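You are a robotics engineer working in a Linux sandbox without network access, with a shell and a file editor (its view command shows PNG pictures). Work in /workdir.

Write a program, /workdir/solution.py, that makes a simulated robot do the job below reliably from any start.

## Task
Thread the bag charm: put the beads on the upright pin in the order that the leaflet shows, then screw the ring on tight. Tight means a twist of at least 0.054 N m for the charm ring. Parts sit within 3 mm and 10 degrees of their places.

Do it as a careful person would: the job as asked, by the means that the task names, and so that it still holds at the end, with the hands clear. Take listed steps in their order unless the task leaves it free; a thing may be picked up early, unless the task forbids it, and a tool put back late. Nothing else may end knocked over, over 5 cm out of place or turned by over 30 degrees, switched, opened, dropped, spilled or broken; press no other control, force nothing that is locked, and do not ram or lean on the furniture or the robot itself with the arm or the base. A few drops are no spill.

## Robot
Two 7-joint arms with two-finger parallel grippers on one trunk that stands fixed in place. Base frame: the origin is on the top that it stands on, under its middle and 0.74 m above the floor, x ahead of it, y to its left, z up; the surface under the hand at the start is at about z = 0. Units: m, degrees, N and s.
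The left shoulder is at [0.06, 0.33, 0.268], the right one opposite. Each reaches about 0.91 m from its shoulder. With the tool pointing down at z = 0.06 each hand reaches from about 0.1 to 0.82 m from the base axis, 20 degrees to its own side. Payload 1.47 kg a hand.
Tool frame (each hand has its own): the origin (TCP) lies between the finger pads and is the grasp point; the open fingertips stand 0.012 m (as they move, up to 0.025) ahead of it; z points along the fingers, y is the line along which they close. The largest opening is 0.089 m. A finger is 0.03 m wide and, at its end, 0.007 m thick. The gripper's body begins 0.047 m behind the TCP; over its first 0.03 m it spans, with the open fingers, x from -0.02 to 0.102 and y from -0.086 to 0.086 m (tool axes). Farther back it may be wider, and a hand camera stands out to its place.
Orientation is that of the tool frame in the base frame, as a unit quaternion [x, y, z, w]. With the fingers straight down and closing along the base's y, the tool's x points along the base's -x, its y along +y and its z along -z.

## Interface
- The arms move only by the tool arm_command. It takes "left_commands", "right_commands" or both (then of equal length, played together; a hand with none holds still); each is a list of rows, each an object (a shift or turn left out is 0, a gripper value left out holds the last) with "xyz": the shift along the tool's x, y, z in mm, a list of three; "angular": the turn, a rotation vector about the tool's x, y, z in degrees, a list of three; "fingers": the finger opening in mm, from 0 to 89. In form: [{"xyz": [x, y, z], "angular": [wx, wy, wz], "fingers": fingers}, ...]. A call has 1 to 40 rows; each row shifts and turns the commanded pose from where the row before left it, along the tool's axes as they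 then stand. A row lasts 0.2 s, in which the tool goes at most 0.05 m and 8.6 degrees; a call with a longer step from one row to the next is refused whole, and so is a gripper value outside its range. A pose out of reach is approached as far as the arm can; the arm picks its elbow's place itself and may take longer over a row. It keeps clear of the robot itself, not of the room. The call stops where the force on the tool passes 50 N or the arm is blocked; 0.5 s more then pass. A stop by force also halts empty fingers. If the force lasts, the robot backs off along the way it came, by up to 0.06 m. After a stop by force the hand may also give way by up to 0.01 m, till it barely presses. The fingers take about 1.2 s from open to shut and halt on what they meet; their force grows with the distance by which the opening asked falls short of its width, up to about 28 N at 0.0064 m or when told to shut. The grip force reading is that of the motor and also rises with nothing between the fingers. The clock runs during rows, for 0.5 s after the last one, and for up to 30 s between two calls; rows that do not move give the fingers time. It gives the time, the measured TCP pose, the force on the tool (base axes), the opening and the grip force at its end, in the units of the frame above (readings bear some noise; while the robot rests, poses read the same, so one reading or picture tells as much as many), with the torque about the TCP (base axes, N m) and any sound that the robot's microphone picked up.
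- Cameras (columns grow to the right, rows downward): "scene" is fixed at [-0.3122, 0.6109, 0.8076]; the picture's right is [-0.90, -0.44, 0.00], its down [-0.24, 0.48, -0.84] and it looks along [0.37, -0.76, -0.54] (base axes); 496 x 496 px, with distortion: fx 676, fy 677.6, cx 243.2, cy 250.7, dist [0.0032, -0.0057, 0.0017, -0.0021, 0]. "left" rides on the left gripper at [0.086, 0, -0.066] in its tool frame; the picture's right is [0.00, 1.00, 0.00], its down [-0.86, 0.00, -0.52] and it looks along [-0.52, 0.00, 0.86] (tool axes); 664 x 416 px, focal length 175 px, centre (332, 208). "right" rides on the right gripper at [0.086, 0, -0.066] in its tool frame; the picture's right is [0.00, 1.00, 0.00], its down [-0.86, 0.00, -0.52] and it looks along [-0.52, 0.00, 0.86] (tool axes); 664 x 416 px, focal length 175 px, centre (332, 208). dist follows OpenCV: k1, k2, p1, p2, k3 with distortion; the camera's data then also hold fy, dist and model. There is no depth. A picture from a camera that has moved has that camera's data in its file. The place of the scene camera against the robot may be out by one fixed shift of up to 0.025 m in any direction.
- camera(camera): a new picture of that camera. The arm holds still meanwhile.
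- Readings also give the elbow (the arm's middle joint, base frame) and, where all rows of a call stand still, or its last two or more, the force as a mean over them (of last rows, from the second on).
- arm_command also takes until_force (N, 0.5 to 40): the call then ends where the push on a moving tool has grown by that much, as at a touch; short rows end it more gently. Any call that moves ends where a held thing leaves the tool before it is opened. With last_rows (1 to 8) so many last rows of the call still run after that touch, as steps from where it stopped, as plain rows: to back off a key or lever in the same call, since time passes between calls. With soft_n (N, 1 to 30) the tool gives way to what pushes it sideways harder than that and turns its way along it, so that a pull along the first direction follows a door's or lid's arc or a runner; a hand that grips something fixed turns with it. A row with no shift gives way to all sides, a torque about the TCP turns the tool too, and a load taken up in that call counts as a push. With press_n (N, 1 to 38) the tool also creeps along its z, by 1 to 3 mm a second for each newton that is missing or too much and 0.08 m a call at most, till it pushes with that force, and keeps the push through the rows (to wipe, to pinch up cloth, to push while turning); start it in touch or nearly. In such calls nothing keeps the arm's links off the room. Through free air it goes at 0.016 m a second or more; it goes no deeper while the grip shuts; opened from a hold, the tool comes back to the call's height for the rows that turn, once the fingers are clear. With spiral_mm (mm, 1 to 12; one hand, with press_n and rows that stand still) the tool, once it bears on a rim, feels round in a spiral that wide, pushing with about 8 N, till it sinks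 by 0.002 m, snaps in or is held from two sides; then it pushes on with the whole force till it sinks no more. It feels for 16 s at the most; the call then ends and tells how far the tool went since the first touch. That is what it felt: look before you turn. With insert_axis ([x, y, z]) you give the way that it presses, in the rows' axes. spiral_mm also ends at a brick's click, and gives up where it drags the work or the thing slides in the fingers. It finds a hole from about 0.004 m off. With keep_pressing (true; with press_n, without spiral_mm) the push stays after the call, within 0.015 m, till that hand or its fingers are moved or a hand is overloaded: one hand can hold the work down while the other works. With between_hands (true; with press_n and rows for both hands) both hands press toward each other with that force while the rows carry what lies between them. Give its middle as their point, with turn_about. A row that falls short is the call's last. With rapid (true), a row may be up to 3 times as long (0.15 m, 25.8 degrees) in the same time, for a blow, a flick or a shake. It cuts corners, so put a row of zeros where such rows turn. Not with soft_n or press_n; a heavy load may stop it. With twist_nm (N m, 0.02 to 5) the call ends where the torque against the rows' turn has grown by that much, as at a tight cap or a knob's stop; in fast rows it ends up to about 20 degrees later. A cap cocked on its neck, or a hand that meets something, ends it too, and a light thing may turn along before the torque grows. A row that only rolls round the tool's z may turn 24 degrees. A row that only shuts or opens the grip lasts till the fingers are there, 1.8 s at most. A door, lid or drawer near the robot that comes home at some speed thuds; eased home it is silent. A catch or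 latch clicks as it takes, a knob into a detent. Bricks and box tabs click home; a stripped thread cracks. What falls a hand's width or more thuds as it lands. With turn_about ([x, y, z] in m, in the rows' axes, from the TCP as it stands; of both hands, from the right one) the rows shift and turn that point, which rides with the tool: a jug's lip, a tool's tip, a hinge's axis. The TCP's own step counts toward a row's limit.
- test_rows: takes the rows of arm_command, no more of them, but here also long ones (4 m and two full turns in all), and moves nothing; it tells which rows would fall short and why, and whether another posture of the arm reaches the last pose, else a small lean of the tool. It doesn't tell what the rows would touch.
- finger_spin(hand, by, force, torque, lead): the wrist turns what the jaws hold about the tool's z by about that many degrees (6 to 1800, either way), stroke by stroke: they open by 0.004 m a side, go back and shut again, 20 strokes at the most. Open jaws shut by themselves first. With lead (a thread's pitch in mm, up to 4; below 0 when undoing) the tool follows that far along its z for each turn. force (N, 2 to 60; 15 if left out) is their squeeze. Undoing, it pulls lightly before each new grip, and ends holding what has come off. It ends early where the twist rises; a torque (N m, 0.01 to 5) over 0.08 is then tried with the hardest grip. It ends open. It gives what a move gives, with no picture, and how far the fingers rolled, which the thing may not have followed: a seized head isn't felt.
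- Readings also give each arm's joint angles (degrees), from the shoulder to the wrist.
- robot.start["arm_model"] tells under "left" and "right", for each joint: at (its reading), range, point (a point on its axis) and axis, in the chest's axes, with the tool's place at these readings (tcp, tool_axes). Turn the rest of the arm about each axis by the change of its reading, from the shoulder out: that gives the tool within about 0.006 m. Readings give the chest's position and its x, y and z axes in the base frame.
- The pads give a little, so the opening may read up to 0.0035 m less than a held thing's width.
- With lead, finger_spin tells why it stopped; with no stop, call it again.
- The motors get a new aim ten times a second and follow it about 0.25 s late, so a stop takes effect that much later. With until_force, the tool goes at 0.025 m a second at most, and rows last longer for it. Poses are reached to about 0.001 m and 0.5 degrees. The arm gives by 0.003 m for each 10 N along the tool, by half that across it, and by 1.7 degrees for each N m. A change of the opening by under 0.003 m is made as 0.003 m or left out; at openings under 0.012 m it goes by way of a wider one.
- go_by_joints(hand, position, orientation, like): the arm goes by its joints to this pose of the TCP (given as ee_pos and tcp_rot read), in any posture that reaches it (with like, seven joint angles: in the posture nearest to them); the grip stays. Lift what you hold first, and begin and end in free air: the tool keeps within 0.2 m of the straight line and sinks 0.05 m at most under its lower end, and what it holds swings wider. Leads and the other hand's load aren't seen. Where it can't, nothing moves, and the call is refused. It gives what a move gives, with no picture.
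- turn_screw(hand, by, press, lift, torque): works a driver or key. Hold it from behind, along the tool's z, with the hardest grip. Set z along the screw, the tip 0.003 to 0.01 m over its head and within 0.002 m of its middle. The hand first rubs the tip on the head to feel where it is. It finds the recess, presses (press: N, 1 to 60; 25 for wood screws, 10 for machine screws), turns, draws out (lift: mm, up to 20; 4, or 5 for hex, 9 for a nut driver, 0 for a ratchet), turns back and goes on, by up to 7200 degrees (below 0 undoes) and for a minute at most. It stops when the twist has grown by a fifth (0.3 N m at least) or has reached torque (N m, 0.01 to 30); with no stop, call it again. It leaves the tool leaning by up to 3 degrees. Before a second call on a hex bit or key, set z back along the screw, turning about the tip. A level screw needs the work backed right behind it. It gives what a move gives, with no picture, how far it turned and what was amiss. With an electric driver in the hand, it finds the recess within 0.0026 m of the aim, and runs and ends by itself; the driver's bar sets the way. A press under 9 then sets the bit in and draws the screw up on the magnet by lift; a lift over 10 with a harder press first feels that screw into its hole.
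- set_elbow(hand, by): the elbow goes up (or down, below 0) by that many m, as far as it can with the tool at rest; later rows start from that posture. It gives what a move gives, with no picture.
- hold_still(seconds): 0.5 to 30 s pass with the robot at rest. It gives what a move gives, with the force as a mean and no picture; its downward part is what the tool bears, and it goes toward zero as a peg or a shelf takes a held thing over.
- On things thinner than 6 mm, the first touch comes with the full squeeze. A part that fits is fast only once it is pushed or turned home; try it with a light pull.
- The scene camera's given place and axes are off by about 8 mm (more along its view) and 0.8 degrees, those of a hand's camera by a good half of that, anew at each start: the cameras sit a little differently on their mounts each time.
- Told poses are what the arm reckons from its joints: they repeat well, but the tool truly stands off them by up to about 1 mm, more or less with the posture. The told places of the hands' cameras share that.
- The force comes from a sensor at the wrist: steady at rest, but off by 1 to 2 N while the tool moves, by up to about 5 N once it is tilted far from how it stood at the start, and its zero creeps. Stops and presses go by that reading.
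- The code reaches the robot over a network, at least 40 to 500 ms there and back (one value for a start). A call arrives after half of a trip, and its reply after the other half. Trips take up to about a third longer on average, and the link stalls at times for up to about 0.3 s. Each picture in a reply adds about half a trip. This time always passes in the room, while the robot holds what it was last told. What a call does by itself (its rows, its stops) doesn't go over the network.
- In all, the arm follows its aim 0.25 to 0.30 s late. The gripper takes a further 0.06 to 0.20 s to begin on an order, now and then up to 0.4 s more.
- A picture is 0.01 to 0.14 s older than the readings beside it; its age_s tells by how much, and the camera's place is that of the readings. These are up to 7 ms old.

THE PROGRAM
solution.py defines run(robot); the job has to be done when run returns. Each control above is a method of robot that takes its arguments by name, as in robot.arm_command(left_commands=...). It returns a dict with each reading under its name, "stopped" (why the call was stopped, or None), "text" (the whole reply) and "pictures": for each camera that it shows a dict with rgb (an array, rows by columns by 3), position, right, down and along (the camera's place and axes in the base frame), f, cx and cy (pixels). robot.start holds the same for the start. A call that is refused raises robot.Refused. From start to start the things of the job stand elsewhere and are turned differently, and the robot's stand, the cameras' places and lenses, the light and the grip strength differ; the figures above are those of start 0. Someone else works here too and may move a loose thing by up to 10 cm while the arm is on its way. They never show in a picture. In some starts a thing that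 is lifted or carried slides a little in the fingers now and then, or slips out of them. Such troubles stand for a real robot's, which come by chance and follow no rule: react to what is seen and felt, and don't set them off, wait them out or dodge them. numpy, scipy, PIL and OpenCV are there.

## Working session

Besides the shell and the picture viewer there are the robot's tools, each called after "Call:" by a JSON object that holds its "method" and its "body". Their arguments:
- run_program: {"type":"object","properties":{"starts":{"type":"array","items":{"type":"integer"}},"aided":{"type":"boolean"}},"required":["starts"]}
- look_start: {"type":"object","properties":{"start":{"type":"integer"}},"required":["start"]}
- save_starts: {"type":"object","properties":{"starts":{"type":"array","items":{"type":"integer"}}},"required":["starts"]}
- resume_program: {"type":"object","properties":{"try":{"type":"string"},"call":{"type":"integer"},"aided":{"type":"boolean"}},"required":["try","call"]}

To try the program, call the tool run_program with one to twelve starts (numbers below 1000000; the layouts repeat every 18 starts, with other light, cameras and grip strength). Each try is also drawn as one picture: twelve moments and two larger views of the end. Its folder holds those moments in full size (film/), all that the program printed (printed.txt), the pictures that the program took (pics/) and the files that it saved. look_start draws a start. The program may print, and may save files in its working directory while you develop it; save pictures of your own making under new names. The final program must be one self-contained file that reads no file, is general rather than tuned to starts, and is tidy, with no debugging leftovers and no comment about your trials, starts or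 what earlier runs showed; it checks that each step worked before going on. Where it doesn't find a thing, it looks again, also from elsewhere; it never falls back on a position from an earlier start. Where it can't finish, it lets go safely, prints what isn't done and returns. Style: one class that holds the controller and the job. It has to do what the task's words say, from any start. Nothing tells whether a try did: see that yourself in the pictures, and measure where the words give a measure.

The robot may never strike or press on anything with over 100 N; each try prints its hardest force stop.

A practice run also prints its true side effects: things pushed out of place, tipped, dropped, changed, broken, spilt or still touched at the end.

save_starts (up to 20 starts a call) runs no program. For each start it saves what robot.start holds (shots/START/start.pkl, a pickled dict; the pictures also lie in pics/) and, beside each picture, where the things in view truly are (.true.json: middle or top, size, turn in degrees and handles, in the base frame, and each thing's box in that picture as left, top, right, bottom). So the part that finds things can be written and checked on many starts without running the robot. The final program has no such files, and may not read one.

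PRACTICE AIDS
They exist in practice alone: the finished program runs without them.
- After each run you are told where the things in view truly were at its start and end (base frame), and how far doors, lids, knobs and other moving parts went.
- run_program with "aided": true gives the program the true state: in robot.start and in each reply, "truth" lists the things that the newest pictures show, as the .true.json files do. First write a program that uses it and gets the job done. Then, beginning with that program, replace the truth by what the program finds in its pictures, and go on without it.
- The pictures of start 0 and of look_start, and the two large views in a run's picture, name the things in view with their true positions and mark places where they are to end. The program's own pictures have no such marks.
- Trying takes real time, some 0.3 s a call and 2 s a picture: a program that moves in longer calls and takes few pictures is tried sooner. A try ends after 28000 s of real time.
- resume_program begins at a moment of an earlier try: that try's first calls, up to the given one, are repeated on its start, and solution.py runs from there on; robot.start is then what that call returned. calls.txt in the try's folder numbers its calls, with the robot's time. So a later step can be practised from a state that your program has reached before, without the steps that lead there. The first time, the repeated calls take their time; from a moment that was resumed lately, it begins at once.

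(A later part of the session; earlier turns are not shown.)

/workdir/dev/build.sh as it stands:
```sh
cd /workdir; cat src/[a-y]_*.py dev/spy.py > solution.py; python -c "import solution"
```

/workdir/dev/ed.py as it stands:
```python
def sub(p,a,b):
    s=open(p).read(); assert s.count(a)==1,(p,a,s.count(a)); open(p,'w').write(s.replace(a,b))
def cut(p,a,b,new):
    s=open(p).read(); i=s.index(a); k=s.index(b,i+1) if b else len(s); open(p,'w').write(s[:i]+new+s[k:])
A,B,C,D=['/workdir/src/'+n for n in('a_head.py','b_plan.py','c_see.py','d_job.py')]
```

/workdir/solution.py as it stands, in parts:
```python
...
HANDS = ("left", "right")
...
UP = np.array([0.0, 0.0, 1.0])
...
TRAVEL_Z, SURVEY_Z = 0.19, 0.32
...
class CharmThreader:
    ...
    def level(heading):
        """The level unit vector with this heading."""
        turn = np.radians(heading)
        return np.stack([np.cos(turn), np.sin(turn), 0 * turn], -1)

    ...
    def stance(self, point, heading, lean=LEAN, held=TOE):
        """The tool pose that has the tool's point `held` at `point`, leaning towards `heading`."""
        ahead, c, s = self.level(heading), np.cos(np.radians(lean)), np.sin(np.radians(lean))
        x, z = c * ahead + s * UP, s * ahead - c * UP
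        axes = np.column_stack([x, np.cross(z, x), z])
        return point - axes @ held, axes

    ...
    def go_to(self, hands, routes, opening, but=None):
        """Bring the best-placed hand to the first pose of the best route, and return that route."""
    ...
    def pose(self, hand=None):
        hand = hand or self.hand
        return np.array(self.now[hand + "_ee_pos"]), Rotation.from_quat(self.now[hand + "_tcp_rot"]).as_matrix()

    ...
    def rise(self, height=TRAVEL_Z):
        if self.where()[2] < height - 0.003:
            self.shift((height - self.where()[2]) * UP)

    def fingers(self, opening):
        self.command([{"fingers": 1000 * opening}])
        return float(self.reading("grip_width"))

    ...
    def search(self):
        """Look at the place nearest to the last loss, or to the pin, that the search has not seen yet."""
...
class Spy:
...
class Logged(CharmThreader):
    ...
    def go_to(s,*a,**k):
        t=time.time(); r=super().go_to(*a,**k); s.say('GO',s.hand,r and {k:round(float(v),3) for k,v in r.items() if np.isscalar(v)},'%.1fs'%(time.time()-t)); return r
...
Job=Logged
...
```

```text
truly, at the start (base frame, m): gold flat bead middle [0.19, -0.141, 0.01], turned -55.0 degrees; teal round bead middle [0.12, -0.415, 0.013], turned -101.0 degrees; white round bead middle [0.13, -0.128, 0.013], turned -92.0 degrees; pink square bead middle [0.191, -0.43, 0.013], turned -93.0 degrees; purple round bead middle [0.111, -0.17, 0.013], turned -96.0 degrees; white round bead middle [0.156, -0.39, 0.013], turned -90.0 degrees; red round bead middle [0.206, -0.19, 0.013], turned -90.0 degrees; gold flat bead middle [0.126, -0.452, 0.01], turned -92.0 degrees; charm ring middle [0.197, -0.393, 0.022], turned -99.0 degrees; pink gift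 box right front ear middle [0.047, -0.776, 0.002], turned to -0.0 degrees (shut 90.0, open 0.0); powder compact middle [0.086, -0.62, 0.009], turned -90.0 degrees; pink gift box wall top middle [0.156, -0.743, 0.002], turned to -0.0 degrees (shut 90.0, open 0.0); pink gift box inner wall middle [0.156, -0.713, 0.002], turned to -0.0 degrees (shut 90.0, open 0.0); pink gift box front wall middle [0.156, -0.774, 0.002], turned to -0.0 degrees (shut 90.0, open 0.0); pink gift box right side middle [0.047, -0.868, 0.002], turned to -0.0 degrees (shut 90.0, open 0.0); mascara carton middle [0.206, -0.62, 0.009], turned -87.0 degrees
truly, at the end (base frame, m): gold flat bead middle [0.176, -0.29, 0.037], turned -46.0 degrees; teal round bead middle [0.176, -0.29, 0.048], turned 19.0 degrees; white round bead middle [0.176, -0.29, 0.062], turned -58.0 degrees; pink square bead middle [0.176, -0.29, 0.075], turned 89.0 degrees; purple round bead middle [0.176, -0.29, 0.089], turned -82.0 degrees; white round bead middle [0.176, -0.29, 0.103], turned 89.0 degrees; red round bead middle [0.176, -0.29, 0.117], turned -83.0 degrees; gold flat bead middle [0.176, -0.289, 0.128], turned 130.0 degrees; charm ring middle [0.176, -0.29, 0.15], turned 84.0 degrees; charm pin middle [0.176, -0.29, 0.073], turned -91.0 degrees; black round bead middle [0.156, -0.19, 0.013], turned -90.0 degrees; bag charm leaflet middle [0.382, -0.234, 0.133], turned -106.0 degrees; yellow square bead middle [0.156, -0.44, 0.013], turned -90.0 degrees; mascara carton middle [0.206, -0.62, 0.009], turned -87.0 degrees; powder compact middle [0.086, -0.62, 0.009], turned -90.0 degrees; pink gift box inner wall middle [0.156, -0.713, 0.002], turned to -0.0 degrees (shut 90.0, open 0.0)
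truly, parts that move: pink gift box right front ear turns from 90 (shut) to 0 (open) degrees: -0 at the start, -0 to -0 on the way, -0 at the end; pink gift box wall top turns from 90 (shut) to 0 (open) degrees: -0 at the start, -0 to -0 on the way, -0 at the end; pink gift box inner wall turns from 90 (shut) to 0 (open) degrees: -0 at the start, -0 to -0 on the way, -0 at the end; pink gift box front wall turns from 90 (shut) to 0 (open) degrees: -0 at the start, -0 to -0 on the way, -0 at the end; pink gift box right side turns from 90 (shut) to 0 (open) degrees: -0 at the start, -0 to -0 on the way, -0 at the end; pink gift box left front ear turns from 90 (shut) to 0 (open) degrees: -0 at the start, -0 to -0 on the way, -0 at the end
8 looks True 12 parts
gold l 1 ; teal r 1 ; white r 1 ; pink r 1 ; purple l 1 ; white r 1 ; red l 1 ; gold r 1 ; ring r 1 ; s17:0.10 Done: the beads are on the pin, and the ring bore a twist of 0.10 N m.
DONE 977.0 wall 2038 cpu 40

start 43: the program ran to its end; ended at 1244 s after 525 calls; force stops 0; side effects: none; picture: runs/030_start43/film.png
truly, at the start (base frame, m): gold flat bead middle [0.191, -0.138, 0.01], turned -89.0 degrees; teal round bead middle [0.124, -0.398, 0.013], turned -85.0 degrees; pink square bead middle [0.215, -0.44, 0.013], turned -78.0 degrees; white round bead middle [0.161, -0.38, 0.013], turned -99.0 degrees; red round bead middle [0.191, -0.189, 0.013], turned -90.0 degrees; gold flat bead middle [0.112, -0.434, 0.01], turned -114.0 degrees; charm ring middle [0.199, -0.381, 0.022], turned -79.0 degrees; bag charm leaflet middle [0.351, -0.198, 0.133], turned -86.0 degrees; pink gift box right front ear middle [0.047, -0.776, 0.002], turned to -0.0 degrees (shut 90.0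, open 0.0); pink gift box wall top middle [0.156, -0.743, 0.002], turned to -0.0 degrees (shut 90.0, open 0.0); powder compact middle [0.086, -0.62, 0.009], turned -90.0 degrees; pink gift box inner wall middle [0.156, -0.713, 0.002], turned to -0.0 degrees (shut 90.0, open 0.0); pink gift box front wall middle [0.156, -0.774, 0.002], turned to -0.0 degrees (shut 90.0, open 0.0); pink gift box right side middle [0.047, -0.868, 0.002], turned to -0.0 degrees (shut 90.0, open 0.0); mascara carton middle [0.206, -0.62, 0.009], turned -87.0 degrees; pink gift box middle [0.156, -0.868, 0.002], turned -180.0 degrees
truly, at the end (base frame, m): gold flat bead middle [0.176, -0.29, 0.037], turned -113.0 degrees; teal round bead middle [0.176, -0.29, 0.048], turned -86.0 degrees; white round bead middle [0.176, -0.29, 0.062], turned -116.0 degrees; pink square bead middle [0.176, -0.289, 0.075], turned 89.0 degrees; purple round bead middle [0.176, -0.289, 0.089], turned -60.0 degrees; white round bead middle [0.176, -0.29, 0.103], turned -85.0 degrees; red round bead middle [0.176, -0.289, 0.117], turned -79.0 degrees; gold flat bead middle [0.176, -0.29, 0.128], turned -40.0 degrees; charm ring middle [0.176, -0.29, 0.15], turned 70.0 degrees; bag charm leaflet middle [0.351, -0.198, 0.133], turned -86.0 degrees; black round bead middle [0.156, -0.19, 0.013], turned -90.0 degrees; yellow square bead middle [0.156, -0.44, 0.013], turned -90.0 degrees; mascara carton middle [0.206, -0.62, 0.009], turned -87.0 degrees; powder compact middle [0.086, -0.62, 0.009], turned -90.0 degrees; pink gift box inner wall middle [0.156, -0.713, 0.002], turned to -0.0 degrees (shut 90.0, open 0.0); pink gift box left front ear middle [0.265, -0.776, 0.002], turned to -0.0 degrees (shut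 90.0, open 0.0)
truly, parts that move: pink gift box right front ear turns from 90 (shut) to 0 (open) degrees: -0 at the start, -0 to -0 on the way, -0 at the end; pink gift box wall top turns from 90 (shut) to 0 (open) degrees: -0 at the start, -0 to -0 on the way, -0 at the end; pink gift box inner wall turns from 90 (shut) to 0 (open) degrees: -0 at the start, -0 to -0 on the way, -0 at the end; pink gift box front wall turns from 90 (shut) to 0 (open) degrees: -0 at the start, -0 to -0 on the way, -0 at the end; pink gift box right side turns from 90 (shut) to 0 (open) degrees: -0 at the start, -0 to -0 on the way, -0 at the end; pink gift box left front ear turns from 90 (shut) to 0 (open) degrees: -0 at the start, -0 to -0 on the way, -0 at the end
3 looks True 11 parts
[no gold m2 t0/0] gold l 0 FAIL w13.9; gold l 0 FAIL w13.9; [no gold m0 t0/?] gold l 1 ; [no teal m2 t0/0] [move white l45 t0/0] [no teal m0 t0/0] teal r 1 ; white r 1 ; [no pink m3 t0/0] [no pink TRIED m0 t0/0] pink r 1 ; purple l 1 ; white r 1 ; red l 1 ; gold r 1 ; ring r 1 ; s16:0.08 s17:0.13 Done: the beads are on the pin, and the ring bore a twist of 0.13 N m.
DONE 1243.1 wall 2359 cpu 59

start 44: the program ran to its end; ended at 3836 s after 1265 calls; force stops 0; side effects: none; picture: runs/030_start44/film.png
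truly, at the start (base frame, m): gold flat bead middle [0.217, -0.146, 0.01], turned -84.0 degrees; teal round bead middle [0.109, -0.402, 0.013], turned -103.0 degrees; white round bead middle [0.122, -0.137, 0.013], turned -111.0 degrees; pink square bead middle [0.217, -0.453, 0.013], turned -98.0 degrees; purple round bead middle [0.113, -0.185, 0.013], turned -105.0 degrees; white round bead middle [0.153, -0.408, 0.013], turned -81.0 degrees; red round bead middle [0.186, -0.159, 0.013], turned -92.0 degrees; gold flat bead middle [0.117, -0.438, 0.01], turned -86.0 degrees; charm ring middle [0.202, -0.404, 0.022], turned -93.0 degrees; pink gift box right front ear middle [0.047, -0.776, 0.002], turned to -0.0 degrees (shut 90.0, open 0.0); powder compact middle [0.086, -0.62, 0.009], turned -90.0 degrees; pink gift box wall top middle [0.156, -0.743, 0.002], turned to -0.0 degrees (shut 90.0, open 0.0); pink gift box inner wall middle [0.156, -0.713, 0.002], turned to -0.0 degrees (shut 90.0, open 0.0); pink gift box front wall middle [0.156, -0.774, 0.002], turned to -0.0 degrees (shut 90.0, open 0.0); bag charm leaflet middle [0.445, -0.269, 0.133], turned -93.0 degrees; pink gift box right side middle [0.047, -0.868, 0.002], turned to -0.0 degrees (shut 90.0, open 0.0)
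truly, at the end (base frame, m): gold flat bead middle [0.175, -0.29, 0.037], turned -122.0 degrees; teal round bead middle [0.175, -0.29, 0.048], turned 149.0 degrees; white round bead middle [0.041, -0.262, 0.008], turned -143.0 degrees; pink square bead middle [0.176, -0.29, 0.076], turned 1.0 degrees; purple round bead middle [0.175, -0.29, 0.089], turned -84.0 degrees; white round bead middle [0.176, -0.291, 0.062], turned 59.0 degrees; red round bead middle [0.186, -0.159, 0.013], turned -92.0 degrees; gold flat bead middle [0.117, -0.438, 0.01], turned -86.0 degrees; charm ring middle [0.202, -0.404, 0.022], turned -93.0 degrees; black round bead middle [0.156, -0.19, 0.013], turned -90.0 degrees; charm pin middle [0.176, -0.29, 0.073], turned -90.0 degrees; yellow square bead middle [0.156, -0.44, 0.013], turned -90.0 degrees; bag charm leaflet middle [0.445, -0.269, 0.133], turned -93.0 degrees; powder compact middle [0.086, -0.62, 0.009], turned -90.0 degrees
truly, parts that move: pink gift box right front ear turns from 90 (shut) to 0 (open) degrees: -0 at the start, -0 to -0 on the way, -0 at the end; pink gift box wall top turns from 90 (shut) to 0 (open) degrees: -0 at the start, -0 to -0 on the way, -0 at the end; pink gift box inner wall turns from 90 (shut) to 0 (open) degrees: -0 at the start, -0 to -0 on the way, -0 at the end; pink gift box front wall turns from 90 (shut) to 0 (open) degrees: -0 at the start, -0 to -0 on the way, -0 at the end; pink gift box right side turns from 90 (shut) to 0 (open) degrees: -0 at the start, -0 to -0 on the way, -0 at the end; pink gift box left front ear turns from 90 (shut) to 0 (open) degrees: -0 at the start, -0 to -0 on the way, -0 at the end; pink gift box back wall turns from 90 (shut) to 0 (open) degrees: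 -0 at the start, -0 to -0 on the way, -0 at the end
3 looks True 10 parts
[search gold 4] gold l 1 ; [no teal m1 t0/0] [SLIP teal thread/sight w0.0] [search teal 2] [no teal m1 t90/43] [move teal l20 t43/43 x2] teal l 1 ; [SLIP white thread w0.0] [search white 4] white r 1 ; pink r 1 ; purple l 1 ; [search white 12] [no white TRIED m1 t43/137] [no white m1 t45/137 x1] [no white TRIED m1 t43/137] [search white 4] [no white m2 t43/137 x5] [no white TRIED m1 t46/137] [no white TRIED m0 t43/137 x1] [no white TRIED m2 t43/137 x4] [search white 4] [no white TRIED m2 t43/137 x5] [no white TRIED m1 t45/137 x1] [no white TRIED m1 t43/137 x5] [no white TRIED m0 t43/137 x5] [search white 2] [no white m3 t90/?] [no white m0 t90/? x5] [search white 4] [no white TRIED m3 t43/137] [no white TRIED m1 t43/137 x3] [no white TRIED m1 t52/137 x2] [no white m1 t43/137 x1] [search white 4] [no white m0 t43/137] [no white m0 t43/137] [no white TRIED m1 t43/137] [no white TRIED m0 t43/137 x2] [search white 4] [no white m1 t43/137 x5] [no white TRIED m0 t43/137] [no white m1 t46/137 x3] [no white m0 t46/137] [search white 4] [no white m0 t46/137] [no white m0 t46/137] [no white m0 t46/137] [no white m0 t46/137] [search white 4] [no white m0 t46/137] [no white m0 t46/137] [no white m0 t46/137] [no white m0 t46/137] [search white 4] [no white m0 t46/137] [no white m0 t46/137] [no white m0 t46/137] [no white m0 t46/137] [search white 4] [no white m0 t46/137] [no white m0 t46/137] [no white m0 t46/137] (self.needed[0])
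    ~~~~~~~~~~~^^^^^^^^^^^^^^^^
  File "solution.py", line 1513, in put_on
    raise RuntimeError(f"the {kind} part could not be put on the pin")
RuntimeError: the white part could not be put on the pin

start 45: the program ran to its end; ended at 1291 s after 582 calls; force stops 0; side effects: none; picture: runs/030_start45/film.png
truly, at the start (base frame, m): gold flat bead middle [0.215, -0.152, 0.01], turned -81.0 degrees; teal round bead middle [0.116, -0.406, 0.013], turned -84.0 degrees; white round bead middle [0.129, -0.157, 0.013], turned -87.0 degrees; pink square bead middle [0.214, -0.445, 0.013], turned -98.0 degrees; purple round bead middle [0.108, -0.2, 0.013], turned -89.0 degrees; white round bead middle [0.15, -0.397, 0.013], turned -88.0 degrees; red round bead middle [0.216, -0.199, 0.013], turned -87.0 degrees; gold flat bead middle [0.094, -0.437, 0.01], turned -89.0 degrees; charm ring middle [0.198, -0.387, 0.022], turned -82.0 degrees; bag charm leaflet middle [0.35, -0.26, 0.133], turned -87.0 degrees; pink gift box right front ear middle [0.047, -0.776, 0.002], turned to -0.0 degrees (shut 90.0, open 0.0); powder compact middle [0.086, -0.62, 0.009], turned -90.0 degrees; pink gift box wall top middle [0.156, -0.743, 0.002], turned to -0.0 degrees (shut 90.0, open 0.0); pink gift box inner wall middle [0.156, -0.713, 0.002], turned to -0.0 degrees (shut 90.0, open 0.0); pink gift box front wall middle [0.156, -0.774, 0.002], turned to -0.0 degrees (shut 90.0, open 0.0); pink gift box right side middle [0.047, -0.868, 0.002], turned to -0.0 degrees (shut 90.0, open 0.0)
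truly, at the end (base frame, m): gold flat bead middle [0.176, -0.29, 0.037], turned -113.0 degrees; teal round bead middle [0.176, -0.29, 0.048], turned 67.0 degrees; white round bead middle [0.176, -0.29, 0.062], turned -74.0 degrees; pink square bead middle [0.176, -0.29, 0.075], turned 86.0 degrees; purple round bead middle [0.177, -0.289, 0.089], turned -81.0 degrees; white round bead middle [0.176, -0.29, 0.103], turned -39.0 degrees; red round bead middle [0.176, -0.29, 0.117], turned -128.0 degrees; gold flat bead middle [0.176, -0.29, 0.128], turned 25.0 degrees; charm ring middle [0.176, -0.29, 0.15], turned 62.0 degrees; charm pin middle [0.176, -0.29, 0.073], turned -91.0 degrees; bag charm leaflet middle [0.35, -0.26, 0.133], turned -87.0 degrees; black round bead middle [0.156, -0.19, 0.013], turned -90.0 degrees; yellow square bead middle [0.156, -0.44, 0.013], turned -90.0 degrees; mascara carton middle [0.206, -0.62, 0.009], turned -87.0 degrees; powder compact middle [0.086, -0.62, 0.009], turned -90.0 degrees
truly, parts that move: pink gift box right front ear turns from 90 (shut) to 0 (open) degrees: -0 at the start, -0 to -0 on the way, -0 at the end; pink gift box wall top turns from 90 (shut) to 0 (open) degrees: -0 at the start, -0 to -0 on the way, -0 at the end; pink gift box inner wall turns from 90 (shut) to 0 (open) degrees: -0 at the start, -0 to -0 on the way, -0 at the end; pink gift box front wall turns from 90 (shut) to 0 (open) degrees: -0 at the start, -0 to -0 on the way, -0 at the end; pink gift box right side turns from 90 (shut) to 0 (open) degrees: -0 at the start, -0 to -0 on the way, -0 at the end; pink gift box left front ear turns from 90 (shut) to 0 (open) degrees: -0 at the start, -0 to -0 on the way, -0 at the end
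3 looks True 11 parts
gold l 1 ; [no teal TRIED m2 t0/0] [no teal m9 t0/0] [move white l45 t0/0] [no teal m0 t0/0] teal r 1 ; white l 1 ; [no pink m1 t0/0] pink r 1 ; purple l 1 ; white r 1 ; red l 0 FAIL w15.6; red l 1 ; gold r 1 ; ring r 1 ; s30:0.06 s31:0.19 Done: the beads are on the pin, and the ring bore a twist of 0.19 N m.
DONE 1290.3 wall 2852 cpu 60

start 46: the program ran to its end; ended at 1104 s after 458 calls; force stops 0; side effects: none; picture: runs/030_start46/film.png
truly, at the start (base frame, m): gold flat bead middle [0.188, -0.145, 0.01], turned -93.0 degrees; teal round bead middle [0.117, -0.405, 0.013], turned -102.0 degrees; white round bead middle [0.146, -0.134, 0.013], turned -106.0 degrees; pink square bead middle [0.202, -0.423, 0.013], turned -87.0 degrees; purple round bead middle [0.114, -0.18, 0.013], turned -93.0 degrees; white round bead middle [0.168, -0.388, 0.013], turned -122.0 degrees; red round bead middle [0.216, -0.19, 0.013], turned -90.0 degrees; gold flat bead middle [0.124, -0.44, 0.01], turned -97.0 degrees; charm ring middle [0.215, -0.382, 0.022], turned -92.0 degrees; bag charm leaflet middle [0.394, -0.182, 0.133], turned -103.0 degrees; pink gift box right front ear middle [0.047, -0.776, 0.002], turned to -0.0 degrees (shut 90.0, open 0.0); powder compact middle [0.086, -0.62, 0.009], turned -90.0 degrees; pink gift box wall top middle [0.156, -0.743, 0.002], turned to -0.0 degrees (shut 90.0, open 0.0); pink gift box inner wall middle [0.156, -0.713, 0.002], turned to -0.0 degrees (shut 90.0, open 0.0); pink gift box front wall middle [0.156, -0.774, 0.002], turned to -0.0 degrees (shut 90.0, open 0.0); pink gift box right side middle [0.047, -0.868, 0.002], turned to -0.0 degrees (shut 90.0, open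 0.0)
truly, at the end (base frame, m): teal round bead middle [0.176, -0.29, 0.048], turned 33.0 degrees; white round bead middle [0.176, -0.289, 0.062], turned -3.0 degrees; pink square bead middle [0.176, -0.29, 0.075], turned 91.0 degrees; purple round bead middle [0.176, -0.289, 0.089], turned -73.0 degrees; white round bead middle [0.176, -0.29, 0.103], turned -79.0 degrees; red round bead middle [0.176, -0.29, 0.117], turned -75.0 degrees; gold flat bead middle [0.176, -0.29, 0.128], turned -129.0 degrees; charm ring middle [0.176, -0.29, 0.15], turned 88.0 degrees; black round bead middle [0.156, -0.19, 0.013], turned -90.0 degrees; bag charm leaflet middle [0.394, -0.182, 0.133], turned -103.0 degrees; yellow square bead middle [0.156, -0.44, 0.013], turned -90.0 degrees; mascara carton middle [0.206, -0.62, 0.009], turned -87.0 degrees; pink gift box left front ear middle [0.265, -0.776, 0.002], turned to -0.0 degrees (shut 90.0, open 0.0); gift box leaflet middle [0.475, -0.91, 0.133], turned -90.0 degrees; pink gift box inner wall middle [0.156, -0.713, 0.002], turned to -0.0 degrees (shut 90.0, open 0.0); pink gift box wall top middle [0.156, -0.743, 0.002], turned to -0.0 degrees (shut 90.0, open 0.0)
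truly, parts that move: pink gift box right front ear turns from 90 (shut) to 0 (open) degrees: -0 at the start, -0 to -0 on the way, -0 at the end; pink gift box wall top turns from 90 (shut) to 0 (open) degrees: -0 at the start, -0 to -0 on the way, -0 at the end; pink gift box inner wall turns from 90 (shut) to 0 (open) degrees: -0 at the start, -0 to -0 on the way, -0 at the end; pink gift box front wall turns from 90 (shut) to 0 (open) degrees: -0 at the start, -0 to -0 on the way, -0 at the end; pink gift box right side turns from 90 (shut) to 0 (open) degrees: -0 at the start, -0 to -0 on the way, -0 at the end; pink gift box left front ear turns from 90 (shut) to 0 (open) degrees: -0 at the start, -0 to -0 on the way, -0 at the end
3 looks True 11 parts
gold l 1 ; teal r 1 ; white r 1 ; [no pink m1 t0/0] pink r 1 ; purple l 1 ; white r 1 ; red l 1 ; gold r 1 ; ring r 1 ; s16:0.07 s17:0.22 Done: the beads are on the pin, and the ring bore a twist of 0.22 N m.
DONE 1103.1 wall 2032 cpu 38

start 47: the program ran to its end; ended at 1068 s after 474 calls; force stops 0; side effects: none; picture: runs/030_start47/film.png
truly, at the start (base frame, m): gold flat bead middle [0.198, -0.158, 0.01], turned -74.0 degrees; teal round bead middle [0.113, -0.396, 0.013], turned -88.0 degrees; white round bead middle [0.14, -0.14, 0.013], turned -99.0 degrees; pink square bead middle [0.206, -0.44, 0.013], turned -90.0 degrees; purple round bead middle [0.104, -0.202, 0.013], turned -88.0 degrees; white round bead middle [0.153, -0.379, 0.013], turned -96.0 degrees; red round bead middle [0.188, -0.193, 0.013], turned -92.0 degrees; gold flat bead middle [0.113, -0.431, 0.01], turned -107.0 degrees; charm ring middle [0.206, -0.399, 0.022], turned -101.0 degrees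; bag charm leaflet middle [0.383, -0.237, 0.133], turned -106.0 degrees; pink gift box right front ear middle [0.047, -0.776, 0.002], turned to -0.0 degrees (shut 90.0, open 0.0); powder compact middle [0.086, -0.62, 0.009], turned -90.0 degrees; pink gift box wall top middle [0.156, -0.743, 0.002], turned to -0.0 degrees (shut 90.0, open 0.0); pink gift box inner wall middle [0.156, -0.713, 0.002], turned to -0.0 degrees (shut 90.0, open 0.0); pink gift box front wall middle [0.156, -0.774, 0.002], turned to -0.0 degrees (shut 90.0, open 0.0); pink gift box right side middle [0.047, -0.868, 0.002], turned to -0.0 degrees (shut 90.0, open 0.0)
truly, at the end (base frame, m): gold flat bead middle [0.175, -0.29, 0.037], turned -79.0 degrees; teal round bead middle [0.176, -0.29, 0.048], turned 8.0 degrees; white round bead middle [0.176, -0.289, 0.062], turned -40.0 degrees; pink square bead middle [0.176, -0.289, 0.075], turned 89.0 degrees; purple round bead middle [0.176, -0.289, 0.089], turned -84.0 degrees; white round bead middle [0.176, -0.289, 0.103], turned 37.0 degrees; red round bead middle [0.176, -0.289, 0.117], turned -57.0 degrees; gold flat bead middle [0.176, -0.289, 0.128], turned -68.0 degrees; charm ring middle [0.176, -0.29, 0.15], turned 68.0 degrees; charm pin middle [0.176, -0.29, 0.073], turned -91.0 degrees; black round bead middle [0.156, -0.19, 0.013], turned -90.0 degrees; bag charm leaflet middle [0.383, -0.237, 0.133], turned -106.0 degrees; yellow square bead middle [0.156, -0.44, 0.013], turned -90.0 degrees; mascara carton middle [0.206, -0.62, 0.009], turned -87.0 degrees; powder compact middle [0.086, -0.62, 0.009], turned -90.0 degrees; pink gift box inner wall middle [0.156, -0.713, 0.002], turned to -0.0 degrees (shut 90.0, open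 0.0)
truly, parts that move: pink gift box right front ear turns from 90 (shut) to 0 (open) degrees: -0 at the start, -0 to -0 on the way, -0 at the end; pink gift box wall top turns from 90 (shut) to 0 (open) degrees: -0 at the start, -0 to -0 on the way, -0 at the end; pink gift box inner wall turns from 90 (shut) to 0 (open) degrees: -0 at the start, -0 to -0 on the way, -0 at the end; pink gift box front wall turns from 90 (shut) to 0 (open) degrees: -0 at the start, -0 to -0 on the way, -0 at the end; pink gift box right side turns from 90 (shut) to 0 (open) degrees: -0 at the start, -0 to -0 on the way, -0 at the end; pink gift box left front ear turns from 90 (shut) to 0 (open) degrees: -0 at the start, -0 to -0 on the way, -0 at the end
3 looks True 11 parts
gold l 1 ; [move white l45 t0/0] [no teal m2 t0/0] teal r 1 ; white r 1 ; pink r 1 ; purple l 1 ; white r 1 ; red l 1 ; gold r 1 ; ring r 1 ; s16:0.09 s17:0.13 Done: the beads are on the pin, and the ring bore a twist of 0.13 N m.
DONE 1067.4 wall 1934 cpu 43
```

```bash
cd /workdir; n=$(grep -n "== white" runs/030_start44/trace.txt | sed -n 3p | cut -d: -f1); tail -n +$n runs/030_start44/trace.txt | grep -E "^GO .*opening|n1 0 |until_force': [34]|stopped|REFUSED|short" | sed 's/the force on the tool changed by as much as was asked; the commanded pose now lies on the row.s line, as far along as the tool got/F/' | cut -c1-260 | head -60
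```

```text
GO right {'opening': 0.071, 'cost': 14.994, 'heading': -51.374, 'lean': 66.0, 'aside': 0.0, 'ready': 0.0} 8.8s
  arm r n11 {'until_force': 4} t1034 [0.0138, -0.2281, 0.037] F [-0.6, -0.3, 2.0] Tz 0.08 w 0.0664 [-144  107  -74  138   50  125  105] 
  REFUSED go_by_joints it found no way there; nothing moved
  REFUSED go_by_joints it found no way there; nothing moved
  REFUSED go_by_joints it found no way there; nothing moved
GO right {'opening': 0.088, 'cost': 20.028, 'heading': -47.313, 'lean': 66.0, 'aside': 0.01, 'ready': 0.0} 10.8s
  REFUSED go_by_joints it found no way there; nothing moved
  REFUSED go_by_joints it found no way there; nothing moved
GO right {'opening': 0.061, 'cost': 20.326, 'heading': -57.313, 'lean': 60.0, 'aside': -0.01, 'ready': 0.0} 13.0s
  arm r n11 {'until_force': 4} t1129 [0.0095, -0.2316, 0.0418] F [-0.1, -0.4, 1.8] Tz 0.02 w 0.0605 [-153   68  -73  146   42   99  129] 
  arm r n7  t1131 [0.0095, -0.2323, 0.0618] F [-0.5, -0.5, 1.7] Tz 0.07 w 0.0605 [-151   67  -77  147   38  101  129] ["right hand out of reach, approached as far as the arm can: row 6 (row 6: the arm would meet the robot's body; short by 0.004 m and 0.0 degre
  arm r n17 {'until_force': 5} t1207 [-0.0549, -0.3589, 0.1075] F [0.3, 2.2, -0.6] Tz -0.15 w 0.0256 [ -35   48 -107  160   22   86  136] ["right hand out of reach, approached as far as the arm can: row 12 (row 12: the arm would meet the robot's body; short by
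  arm r n17 {'until_force': 5} t1218 [-0.042, -0.3707, 0.1147] F [0.2, 1.8, -0.7] Tz -0.09 w 0.0256 [ -19   42 -116  161   16   86  142] ["right hand out of reach, approached as far as the arm can: row 11 (row 11: the arm would meet the robot's body; short by 
GO right {'opening': 0.088, 'cost': 20.489, 'heading': -36.241, 'lean': 66.0, 'aside': 0.02, 'ready': 0.0} 15.3s
GO right {'opening': 0.088, 'cost': 20.419, 'heading': 317.312, 'lean': 66.0, 'aside': 0.01, 'ready': 0.0} 13.3s
  arm r n11 {'until_force': 4} t1349 [0.0159, -0.2241, 0.0376] F [-0.6, 0.4, 1.8] Tz 0.0 w 0.0876 [-158   52  -62  145   26   86  140] 
  arm r n6  t1350 [0.0158, -0.224, 0.0386] F [-0.6, 0.4, 1.7] Tz 0.0 w 0.0876 [-158   51  -63  145   26   87  140] ["right hand out of reach, approached as far as the arm can: row 1 (row 1: the arm would meet the robot's body; short by 0.003 m and 0.0 degrees)
GO right {'opening': 0.066, 'cost': 25.431, 'heading': -57.425, 'lean': 66.0, 'aside': -0.02, 'ready': 0.0} 10.6s
  arm r n11 {'until_force': 4} t1409 [0.0033, -0.2407, 0.0351] F [-0.8, -0.4, 2.4] Tz 0.1 w 0.0709 [-164   54  -64  144   34   93  141] 
  arm r n6  t1412 [0.0035, -0.2408, 0.0531] F [-0.8, -0.4, 2.1] Tz 0.11 w 0.0709 [-145  106  -77  139   48  129  106] ["right hand out of reach, approached as far as the arm can: row 5 (row 5: the arm would meet the robot's body; short by 0.005 m and 0.0 degre
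  arm r n17 {'until_force': 5} t1429 [-0.029, -0.3788, 0.1767] F [0.2, 1.7, -0.9] Tz -0.07 w 0.0256 [  -5   49 -129  158   11   99  140] ["right hand out of reach, approached as far as the arm can: row 5 (row 5: the arm would meet the robot's body; short by 0.
  arm r n17 {'until_force': 5} t1437 [-0.029, -0.3788, 0.1765] F [0.2, 1.8, -1.0] Tz -0.07 w 0.0256 [  -9   53 -125  158   13  100  136] ["right hand out of reach, approached as far as the arm can: row 5 (row 5: the arm would meet the robot's body; short by 0.
  arm r n17 {'until_force': 5} t1448 [-0.0391, -0.3715, 0.1152] F [0.2, 1.8, -0.7] Tz -0.09 w 0.0256 [ -18   43 -116  162   17   86  141] ["right hand out of reach, approached as far as the arm can: row 11 (row 11: the arm would meet the robot's body; short by
GO right {'opening': 0.056, 'cost': 25.403, 'heading': 304.209, 'lean': 66.0, 'aside': -0.01, 'ready': 0.0} 10.9s
  arm r n11 {'until_force': 4} t1500 [0.0069, -0.2307, 0.0375] F [-0.9, -0.3, 2.3] Tz 0.12 w 0.0508 [-164   54  -64  144   32   92  140] 
  arm r n17 {'until_force': 5} t1626 [-0.0521, -0.363, 0.1102] F [0.0, 1.8, -0.5] Tz -0.14 w 0.0256 [-154  -19    9  161   -7   81  170] ["right hand out of reach, approached as far as the arm can: row 12 (row 12: the arm would meet the robot's body; short by 
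  arm r n17 {'until_force': 5} t1637 [-0.0328, -0.3771, 0.1182] F [-0.2, 1.6, 0.0] Tz -0.1 w 0.0256 [-147  -24   13  163   -5   84  168] ["right hand out of reach, approached as far as the arm can: row 11 (row 11: the arm would meet the robot's body; short by 
  arm r n17 {'until_force': 5} t1646 [-0.0293, -0.3786, 0.176] F [-0.1, 1.5, -0.6] Tz -0.09 w 0.0256 [-170  -39   37  158    4   97  152] ["right hand out of reach, approached as far as the arm can: row 5 (row 5: the arm would meet the robot's body; short by 0
  REFUSED go_by_joints it found no way there; nothing moved
GO right {'opening': 0.076, 'cost': 30.359, 'heading': -47.648, 'lean': 66.0, 'aside': 0.0, 'ready': 0.0} 22.0s
  arm r n3 {'until_force': 6} t1697 [0.0094, -0.2279, 0.0381] F [-1.2, 0.0, 2.3] Tz 0.09 w 0.0757 [-161   52  -63  144   28   89  141] ["right hand out of reach, approached as far as the arm can: row 3 (row 3: the arm would meet the robot's body; short by 0.00
  arm r n12 {'until_force': 4} t1700 [0.0097, -0.2286, 0.0381] F [-1.2, -0.1, 2.4] Tz 0.1 w 0.0757 [-161   51  -63  144   28   89  141] 
  arm r n6  t1702 [0.0104, -0.2284, 0.0482] F [-1.0, -0.1, 2.2] Tz 0.08 w 0.0757 [-159   50  -65  145   27   90  141] ["right hand out of reach, approached as far as the arm can: row 3 (row 3: the arm would meet the robot's body; short by 0.004 m and 0.0 degre
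GO right {'opening': 0.088, 'cost': 29.512, 'heading': -39.915, 'lean': 66.0, 'aside': 0.02, 'ready': 0.0} 10.3s
  arm r n10 {'until_force': 4} t1756 [0.0204, -0.2182, 0.0348] F [-0.9, 0.1, 1.9] Tz 0.04 w 0.088 [-160   48  -60  146   23   83  142] ["right hand out of reach, approached as far as the arm can: row 2 (row 2: the arm would meet the robot's body; short by 0.00
  arm r n17 {'until_force': 5} t1775 [-0.059, -0.3534, 0.1059] F [-0.2, 1.8, -0.1] Tz -0.16 w 0.026 [ -30   33 -117  160   12   81  148] ["right hand out of reach, approached as far as the arm can: row 12 (row 12: the arm would meet the robot's body; short by 
  arm r n17 {'until_force': 5} t1786 [-0.0365, -0.3755, 0.1166] F [-0.1, 1.6, -0.4] Tz -0.11 w 0.026 [ -14   41 -118  162   16   86  144] ["right hand out of reach, approached as far as the arm can: row 11 (row 11: the arm would meet the robot's body; short by
  REFUSED go_by_joints it found no way there; nothing moved
  REFUSED go_by_joints it found no way there; nothing moved
  REFUSED go_by_joints it found no way there; nothing moved
GO right {'opening': 0.076, 'cost': 34.751, 'heading': -59.237, 'lean': 60.0, 'aside': -0.02, 'ready': 0.0} 9.8s
  arm r n11 {'until_force': 4} t1887 [0.0058, -0.2433, 0.0377] F [-1.0, -0.5, 2.2] Tz 0.11 w 0.0764 [-161   46  -68  150   32   86  145] 
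  arm r n17 {'until_force': 5} t1908 [-0.0466, -0.3659, 0.114] F [-0.1, 1.5, -0.6] Tz -0.13 w 0.0256 [-156  -21   14  162   -5   82  168] ["right hand out of reach, approached as far as the arm can: row 12 (row 12: the arm would meet the robot's body; short by
  arm r n17 {'until_force': 5} t1968 [-0.0433, -0.369, 0.1149] F [0.0, 1.4, -0.6] Tz -0.09 w 0.0256 [-155  -21   15  162   -5   83  168] ["right hand out of reach, approached as far as the arm can: row 11 (row 11: the arm would meet the robot's body; short by 
  REFUSED go_by_joints it found no way there; nothing moved
  REFUSED go_by_joints it found no way there; nothing moved
  REFUSED go_by_joints it found no way there; nothing moved
  REFUSED go_by_joints it found no way there; nothing moved
GO right {'opening': 0.088, 'cost': 42.391, 'heading': -48.659, 'lean': 66.0, 'aside': 0.01, 'ready': 0.0} 11.8s
  arm r n11 {'until_force': 4} t2024 [0.0209, -0.2232, 0.0362] F [-1.1, -0.4, 2.3] Tz 0.11 w 0.0809 [-163   52  -63  145   28   87  140] 
GO right {'opening': 0.026, 'cost': 6.371, 'heading': 30.0, 'lean': 53.0, 'aside': 0.0, 'ready': 0.0} 11.1s
GO right {'opening': 0.026, 'cost': 12.047, 'heading': 0.0, 'lean': 53.0, 'aside': 0.0, 'ready': 0.0} 10.2s
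GO right {'opening': 0.088, 'cost': 32.952, 'heading': -42.265, 'lean': 60.0, 'aside': 0.0, 'ready': 0.0} 15.4s
  arm r n3 {'until_force': 6} t2304 [0.0053, -0.2295, 0.0443] F [-1.2, -0.3, 1.4] Tz 0.1 w 0.088 [-154   39  -67  150   23   81  147] ["right hand out of reach, approached as far as the arm can: row 3 (row 3: the arm would meet the robot's body; short by 0.007
  arm r n13 {'until_force': 4} t2308 [0.0065, -0.2295, 0.0444] F [-1.2, -0.4, 1.5] Tz 0.11 w 0.088 [-154   39  -67  150   23   81  147] 
GO right {'opening': 0.088, 'cost': 35.361, 'heading': 318.989, 'lean': 66.0, 'aside': 0.01, 'ready': 0.0} 10.5s
  arm r n11 {'until_force': 4} t2419 [0.0125, -0.2235, 0.0364] F [-1.9, -0.8, 1.4] Tz 0.21 w 0.0876 [-158   50  -61  145   25   85  141] 
  arm r n7  t2420 [0.0132, -0.2243, 0.0398] F [-1.6, -0.7, 1.4] Tz 0.17 w 0.0876 [-158   49  -62  146   24   86  142] ["right hand out of reach, approached as far as the arm can: row 2 (row 2: the arm would meet the robot's body; short by 0.004 m and 0.0 degre
GO right {'opening': 0.088, 'cost': 42.564, 'heading': -40.26, 'lean': 66.0, 'aside': 0.01, 'ready': 0.0} 11.6s
  arm r n11 {'until_force': 4} t2516 [0.0121, -0.2242, 0.0371] F [-1.4, -0.6, 1.2] Tz 0.15 w 0.0876 [140  21  -8 147  -6  78 176] 
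```

```bash
cd /workdir; ls dev; grep -l test_rows dev/* runs/*/solution.py | head -8; for d in $(grep -l "robot.test_rows" runs/*/solution.py | head); do echo $d; done; n=$(grep -n "cost': 14.994" runs/030_start44/trace.txt | cut -d: -f1); sed -n "$n,$((n+16))p" runs/030_start44/trace.txt | cut -c1-420
```

```text
base.py
blocked.py
build.sh
cropeval.py
crops.py
drops.py
e1.py
e10.py
e11.py
e12.py
e2.py
e3.py
e4.py
e5.py
e6.py
e7.py
e8.py
e9.py
ed.py
evalparts.py
fake.py
fallen.py
fitbody.py
goldwhite.py
gw2.py
held.py
heldeval.py
heldset.py
hooks_aided.py
inhand.py
leafall.py
leafdbg.py
lib.py
looks.py
mast.py
mont.py
moved.py
passed.py
picks.sh
refused.py
resume.py
routes.py
spy.py
strips.py
t.sh
t1.py
table.py
tr.sh
viz.py
why.py
why2.py
zone.py
dev/base.py
dev/e1.py
dev/e4.py
dev/e8.py
dev/spy.py
runs/003_start1/solution.py
runs/006_start5/solution.py
runs/010_start5/solution.py
runs/003_start1/solution.py
runs/006_start5/solution.py
runs/010_start5/solution.py
GO right {'opening': 0.071, 'cost': 14.994, 'heading': -51.374, 'lean': 66.0, 'aside': 0.0, 'ready': 0.0} 8.8s
  arm r n1 71.00000000000001 t1019 [-0.0031, -0.2064, 0.1889] F [-0.4, -0.6, 2.0] Tz 0.08 w 0.0705 [-143   26  -94  140    5  108  155] 
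  arm r n7 {'until_force': 6} t1026 [-0.0015, -0.2062, 0.0486] F [-0.5, -0.6, 1.7] Tz 0.09 w 0.0705 [-165   53  -64  140   27   93  140] 
 LOOK 50 pick white
  parts whi/43:-160 bla yel? gol? rin? red? bla?/80:85
   T white round bead [0.041, -0.262, 0.008] -143.0 137
   T white round bead [0.176, -0.291, 0.062] 59.0 0
  arm r n1 66.0 t1028 [-0.0015, -0.2062, 0.0487] F [-0.5, -0.5, 1.8] Tz 0.08 w 0.0664 [-165   53  -64  140   27   93  140] 
  arm r n3 {'until_force': 6} t1031 [0.013, -0.2271, 0.0378] F [-0.6, -0.2, 2.0] Tz 0.07 w 0.0664 [-144  107  -74  138   50  125  105] 
  arm r n11 {'until_force': 4} t1034 [0.0138, -0.2281, 0.037] F [-0.6, -0.3, 2.0] Tz 0.08 w 0.0664 [-144  107  -74  138   50  125  105] 
  arm r n7  t1038 [0.0142, -0.2281, 0.0674] F [-0.4, -0.2, 1.5] Tz 0.05 w 0.0664 [-162   43  -67  146   22   90  146] 
  arm r n6  t1040 [-0.0086, -0.1986, 0.0836] F [-0.4, -0.5, 2.0] Tz 0.07 w 0.0664 [-163   48  -69  138   22   97  143] 
  arm r n7  t1042 [-0.0091, -0.1989, 0.213] F [-0.6, -0.4, 1.5] Tz 0.08 w 0.0664 [-145   39  -96  136    8  114  144] 
== white
 CHOSE [ 0.0409 -0.2608  0.    ] 43.0 -160.59749519277787 {'white': 9.7}
 plans left [(3.6, [52, 9, 19, 115, 41, 77, -125], 3)]
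 plans right [(2.04, [-123, 42, -112, 135, 13, 105, 142], 2)]
```

```bash
cd /workdir; cat dev/e8.py | head -70; cat dev/fitbody.py | head -60; head -c 2500 runs/010_start5/printed.txt; cat dev/resume.py
```

```text
import re
def first(r):
    m=re.search(r'\(row (\d+): ([^;]*)',r['text']); return (int(m.group(1)),m.group(2)[-25:]) if m else (41,'')
def run(robot):
    d=Dev(robot); h='right'; k=Kin(robot.start,h); Z=np.array([0,0,1.])
    d.grip(h,24); base=np.array([0.06,-0.33,0]); az=-62; u=np.array([np.cos(np.radians(az)),np.sin(np.radians(az)),0])
    g=np.array([-0.015,0,0.0245])
    for t,rel,j3 in [(40,160,0),(45,160,0),(50,160,0),(55,160,0),(60,160,0),(50,140,0),(50,120,0),(50,180,-25),(55,180,-25)]:
        R=tool_rot(az+rel,t); p=base+u*0.16+Z*0.1
        if t==40: goj(d,h,p+Z*0.1+u*0.05,R,[q for q in k.all(p+Z*0.1+u*0.05,R,-15) if q[5]<0][0])
        d.move(h,p,R)
        out=[]
        for z in (0.007,0.02,0.04,0.08):
            p1=base+u*0.11+Z*z-R@g
            n,w=first(robot.test_rows(right_commands=[{'xyz':(R.T@(p1-p)*1000).tolist()}]+[{'xyz':(-R.T@u*1.5).tolist()}]*39))
            out.append((z,round(110-1.5*(n-2),1),w))
        print('##',t,rel,out)
    d.move(h,base+u*0.25+Z*0.2)
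    q=[-160,-15,0,121,0,74,0]; p,R=k.fk(q)[:2]; goj(d,h,p[0],R[0],q)
    h='left'; k=Kin(robot.start,h); pin=np.array([0.176,-0.29,0.14])
    d.grip(h,32); d.move(h,[0.388,-0.048,0.4]); R=tool_rot(19,0); p=np.array([0.2,-0.15,0.35]); goj(d,h,p,R,k.all(p,R)[0])
    d.move(h,[0.2,-0.15,0.22]); d.move(h,pin+Z*0.07); d.move(h,pin+Z*0.035); d.pic('scene'); d.pic(h)
    for w in (32,4):
        d.grip(h,w)
        for s in (1,-1): print('##',w,s,first(robot.test_rows(left_commands=[{'angular':[0,0,4*s]}]*40)))
        for a in (0,-45,45,90):
            Q=R@Rot.from_euler('z',a,degrees=True).as_matrix()
            print('##',a,first(robot.test_rows(left_commands=[{'angular':[0,0,a]}]+[{'xyz':(Q.T@[-0.945,-0.326,0]).tolist()}]*39)))
import pickle,numpy as np,sys,re,collections
sys.path.insert(0,'dev')
from base import *
from scipy.optimize import least_squares
np.set_printoptions(suppress=True,linewidth=200,precision=3)
D=pickle.load(open('runs/009_start1/coll.pkl','rb'))+pickle.load(open('runs/009_start13/coll.pkl','rb'))
D=[d for d in D if d[0]=='ok' and 'body' in str(d[4])]
st=pickle.load(open('shots/1/start.pkl','rb')); k=Kin(st,'right')
q=np.array([d[3] for d in D]); p,R,P,A=k.fk(q)
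sh=np.array([0.06,-0.33,0.268])
R2=(Rot.from_euler('ZY',q[:,:2],degrees=True)).as_matrix(); R1=Rot.from_euler('Z',q[:,:1],degrees=True).as_matrix()
w=0.015
T=[];N=[]
def add(n,*a):
    for x in a: T.append(x);N.append(n)
for s in (1,-1):
    for x in (-0.012,0.012):
        add('tip',(x,s*(w+.0035),0.021,.004),(x,s*(w+.005),0.0,.005),(x*0.8,s*(w+.008),-0.02,.009))
    add('knuckle',(0,s*(w+.018),-0.04,.02),(0,s*(w/2+.036),-0.062,.02),(0,s*.03,-0.09,.035))
add('body',(0,0,-0.12,.045),(0,0,-0.16,.042))
add('cam',(0.086,0,-0.068,.022),(0.07,0,-0.095,.015),(0.05,0,-0.12,.015))
add('box',(-0.045,0,-0.1,.02),(-0.045,0,-0.125,.02))
T=np.array(T);N=np.array(N)
W=p[:,None]+np.einsum('nij,kj->nki',R,T[:,:3])
L2=np.einsum('nji,nkj->nki',R2,W-sh); L1=np.einsum('nji,nkj->nki',R1,W-sh)
def cyl(W,c,r,z0,z1):
    a=np.linalg.norm(W[...,:2]-c,axis=-1)-r; b=np.maximum(z0-W[...,2],W[...,2]-z1)
    return np.hypot(np.maximum(a,0),np.maximum(b,0))+np.minimum(np.maximum(a,b),0)
def cap(L,a,b,r):
    t=np.clip((L-a)@(b-a)/((b-a)@(b-a)),0,1); return np.linalg.norm(L-a-t[...,None]*(b-a),axis=-1)-r
def cl(x):
    return np.stack([cyl(W,np.array([0.078,-0.33]),0.062,0.036,x[0]),cap(L2,x[1:4],x[4:7],x[7]),cap(L1,x[8:11],x[11:14],x[14])],-1)-T[:,3,None]
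x0=np.array([0.15,0,0.065,0,0,0.03,0.13,0.055,0,0,-0.07,0,0.015,0,0.055])
def res(x): return np.r_[cl(x).min((1,2))-0.01,(x-x0)*0.1]
for x in (x0,least_squares(res,x0,loss='soft_l1',f_scale=0.003).x):
    c=cl(x); m=c.min((1,2)); print(x,np.percentile(m,[0,5,25,50,75,95,100]))
    g=collections.defaultdict(list)
    for i in range(len(m)):
        a,b=np.unravel_index(c[i].argmin(),c[i].shape); g[(str(N[a]),int(b))].append(round(m[i]*1000))
    for kk,v in sorted(g.items()): print(kk,sorted(v))
grip 24 0.0241 0.1 [0.0, 0.1, 0.0]
goj [ -58.   16.  -15.  121. -170.  -84.    4.] -> [-59.2, 15.9, -13.5, 121.0, -170.7, -83.2, 4.1] [0.1586, -0.5158, 0.1998] None 6.3
move [ 0.1351 -0.4713  0.1   ] err [-0.3  0.5 -0.3] [0.7, -0.7, -0.1] 0.0241 [ -60.   23.  -14.  134. -169.  -65.   -2.] t 7.8 
## 40 160 [(0.007, 96.5, "uld meet the robot's body"), (0.02, 98.0, "uld meet the robot's body"), (0.04, 98.0, "uld meet the robot's body"), (0.08, 51.5, '')]
move [ 0.1351 -0.4713  0.1   ] err [-0.   0.3 -0.4] [0.8, -0.7, 0.0] 0.0241 [ -61.   27.  -14.  131. -169.  -68.   -3.] t 9.8 
## 45 160 [(0.007, 89.0, "uld meet the robot's body"), (0.02, 95.0, "uld meet the robot's body"), (0.04, 95.0, "uld meet the robot's body"), (0.08, 51.5, '')]
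move [ 0.1351 -0.4713  0.1   ] err [ 0.2 -0.2  0.2] [0.8, -0.7, -0.1] 0.0241 [ -62.   32.  -14.  128. -168.  -72.   -4.] t 11.8 
## 50 160 [(0.007, 89.0, "uld meet the robot's body"), (0.02, 93.5, "uld meet the robot's body"), (0.04, 93.5, "uld meet the robot's body"), (0.08, 51.5, '')]
move [ 0.1351 -0.4713  0.1   ] err [-0.   0.2 -0.2] [1.0, -1.0, -0.2] 0.0241 [ -62.   36.  -13.  125. -168.  -75.   -5.] t 13.9 
## 55 160 [(0.007, 89.0, "uld meet the robot's body"), (0.02, 92.0, "uld meet the robot's body"), (0.04, 92.0, "uld meet the robot's body"), (0.08, 51.5, '')]
move [ 0.1351 -0.4713  0.1   ] err [ 0.1 -0.2 -0.4] [1.0, -0.9, -0.3] 0.0241 [ -63.   40.  -13.  123. -168.  -79.   -5.] t 16.2 
## 60 160 [(0.007, 87.5, "uld meet the robot's body"), (0.02, 89.0, "uld meet the robot's body"), (0.04, 89.0, "uld meet the robot's body"), (0.08, 51.5, '')]
move [ 0.1351 -0.4713  0.1   ] err [-0.4 -0.4 -0.3] [0.7, -0.7, -0.5] 0.0241 [ -68.   31.  -19.  132. -160.  -71.   -3.] t 18.7 
## 50 140 [(0.007, 93.5, "uld meet the robot's body"), (0.02, 98.0, "uld meet the robot's body"), (0.04, 98.0, "uld meet the robot's body"), (0.08, 51.5, '')]
move [ 0.1351 -0.4713  0.1   ] err [ 0.2 -0.2 -0.6] [0.9, -0.5, -0.8] 0.0241 [ -75.   28.  -24.  138. -152.  -69.   -3.] t 21.2 
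## 50 120 [(0.007, 96.5, "uld meet the robot's body"), (0.02, 99.5, "uld meet the robot's body"), (0.04, 99.5, "uld meet the robot's body"), (0.08, 51.5, '')]
move [ 0.1351 -0.4713  0.1   ] err [ 0.2 -0.3  0.3] [0.8, -1.0, -0.3] 0.0241 [ -52.   32.  -13.  126. -176.  -72.   -7.] t 24.8 
## 50 180 [(0.007, 89.0, "uld meet the robot's body"), (0.02, 93.5, "uld meet the robot's body"), (0.04, 93.5, "uld meet the robot's body"), (0.08, 51.5, '')]
move [ 0.1351 -0.4713  0.1   ]
def run(robot):
    L=pickle.load(open('/workdir/runs/%s/log.pkl'%RUN,'rb')); spy=Spy(robot); spy.start=L[0]['start']
    j=Job(spy); j.log.append(L[0]); t=time.time(); j.now.update({k:v for k,v in robot.start.items() if k!='arm_model'}); j.station=L[-1]['station']; j.leaflet=L[-1]['leaflet']
    order=['gold','teal','white','pink','purple','white','red','gold']; j.stack_top+=sum(SIZE[k][1] for k in order[:DONE]); j.hand=HAND; j.note_loss()
    def survey():
        for mat in j.placed(np.array(MATS)[:, :3] * [1, 1, 0], j.station)[0]: j.note_parts(j.look_at(mat + MAT_TOP * UP))
        return order[DONE:]
    j.survey=survey
    try: j.work(); print('DONE',j.now['time'],'wall %.0f cpu %.0f'%(time.time()-t,time.process_time()))
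    except Exception: print(traceback.format_exc()[-200:])
    j.tag='end'; j.held=None; j.look(); pickle.dump(j.log,open('log.pkl','wb'))
```

```bash
cd /workdir; cat > dev/e13.py <<'E'

import re
def first(r):
    m=re.search(r'\(row (\d+): ([^;]*)',r['text']); return (int(m.group(1)),m.group(2)[-25:]) if m else (41,'')
def run(robot):
    j=Job(Spy(robot)); j.station=np.array([0.176,-0.29,-90.]); j.leaflet=np.array([0.347,-0.264,-93.])
    for j.hand in HANDS: j.rise(SURVEY_Z); j.fingers(0)
    base=np.array([0.06,-0.33,0]); D=[]
    for az in list(range(120,-181,-15))+[165,150,135]:
        u=j.level(az)
        routes=[{'cost':abs(t)/30+abs(a)/30,'poses':[j.stance(base+r*j.level(az+a)+z*UP,az+180+t,l)]} for r in (0.13,0.16,0.2) for z in (0.19,) for t in (-30,0,30) for a in (-20,0,20) for l in (45,)]
        if not j.go_to(HANDS,routes,0.0): print(az,'none'); continue
        p,R0=j.pose(); out=[]
        for z in (0.0,0.012,0.024,0.036,0.05,0.07,0.1,0.13):
            best=None
            for roll in (90,-90):
                R=j.stance(base,az+180,80)[1]@Rotation.from_euler('z',roll,degrees=True).as_matrix()
                p1=base+u*0.115+z*UP-R@[0,0,0.0245]
                rows=[{'xyz':(R0.T@(p1+0.03*u-p)*1000).tolist(),'angular':np.degrees(Rotation.from_matrix(R0.T@R).as_rotvec()).tolist()},{'xyz':(-R.T@u*30).tolist()}]+[{'xyz':(-R.T@u*1.5).tolist()}]*38
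                r=robot.test_rows(**{j.hand+'_commands':rows}); n,w=first(r)
                if n>2 and ('body' in w or n==41): best=115-1.5*(n-3); break
            out.append(best)
        print(az,j.hand[0],out)
    print(r['text'][:900], {k:v for k,v in r.items() if k!='text'})
E
sh dev/build.sh; cat dev/e13.py >> solution.py
```

```text
(no output)
```

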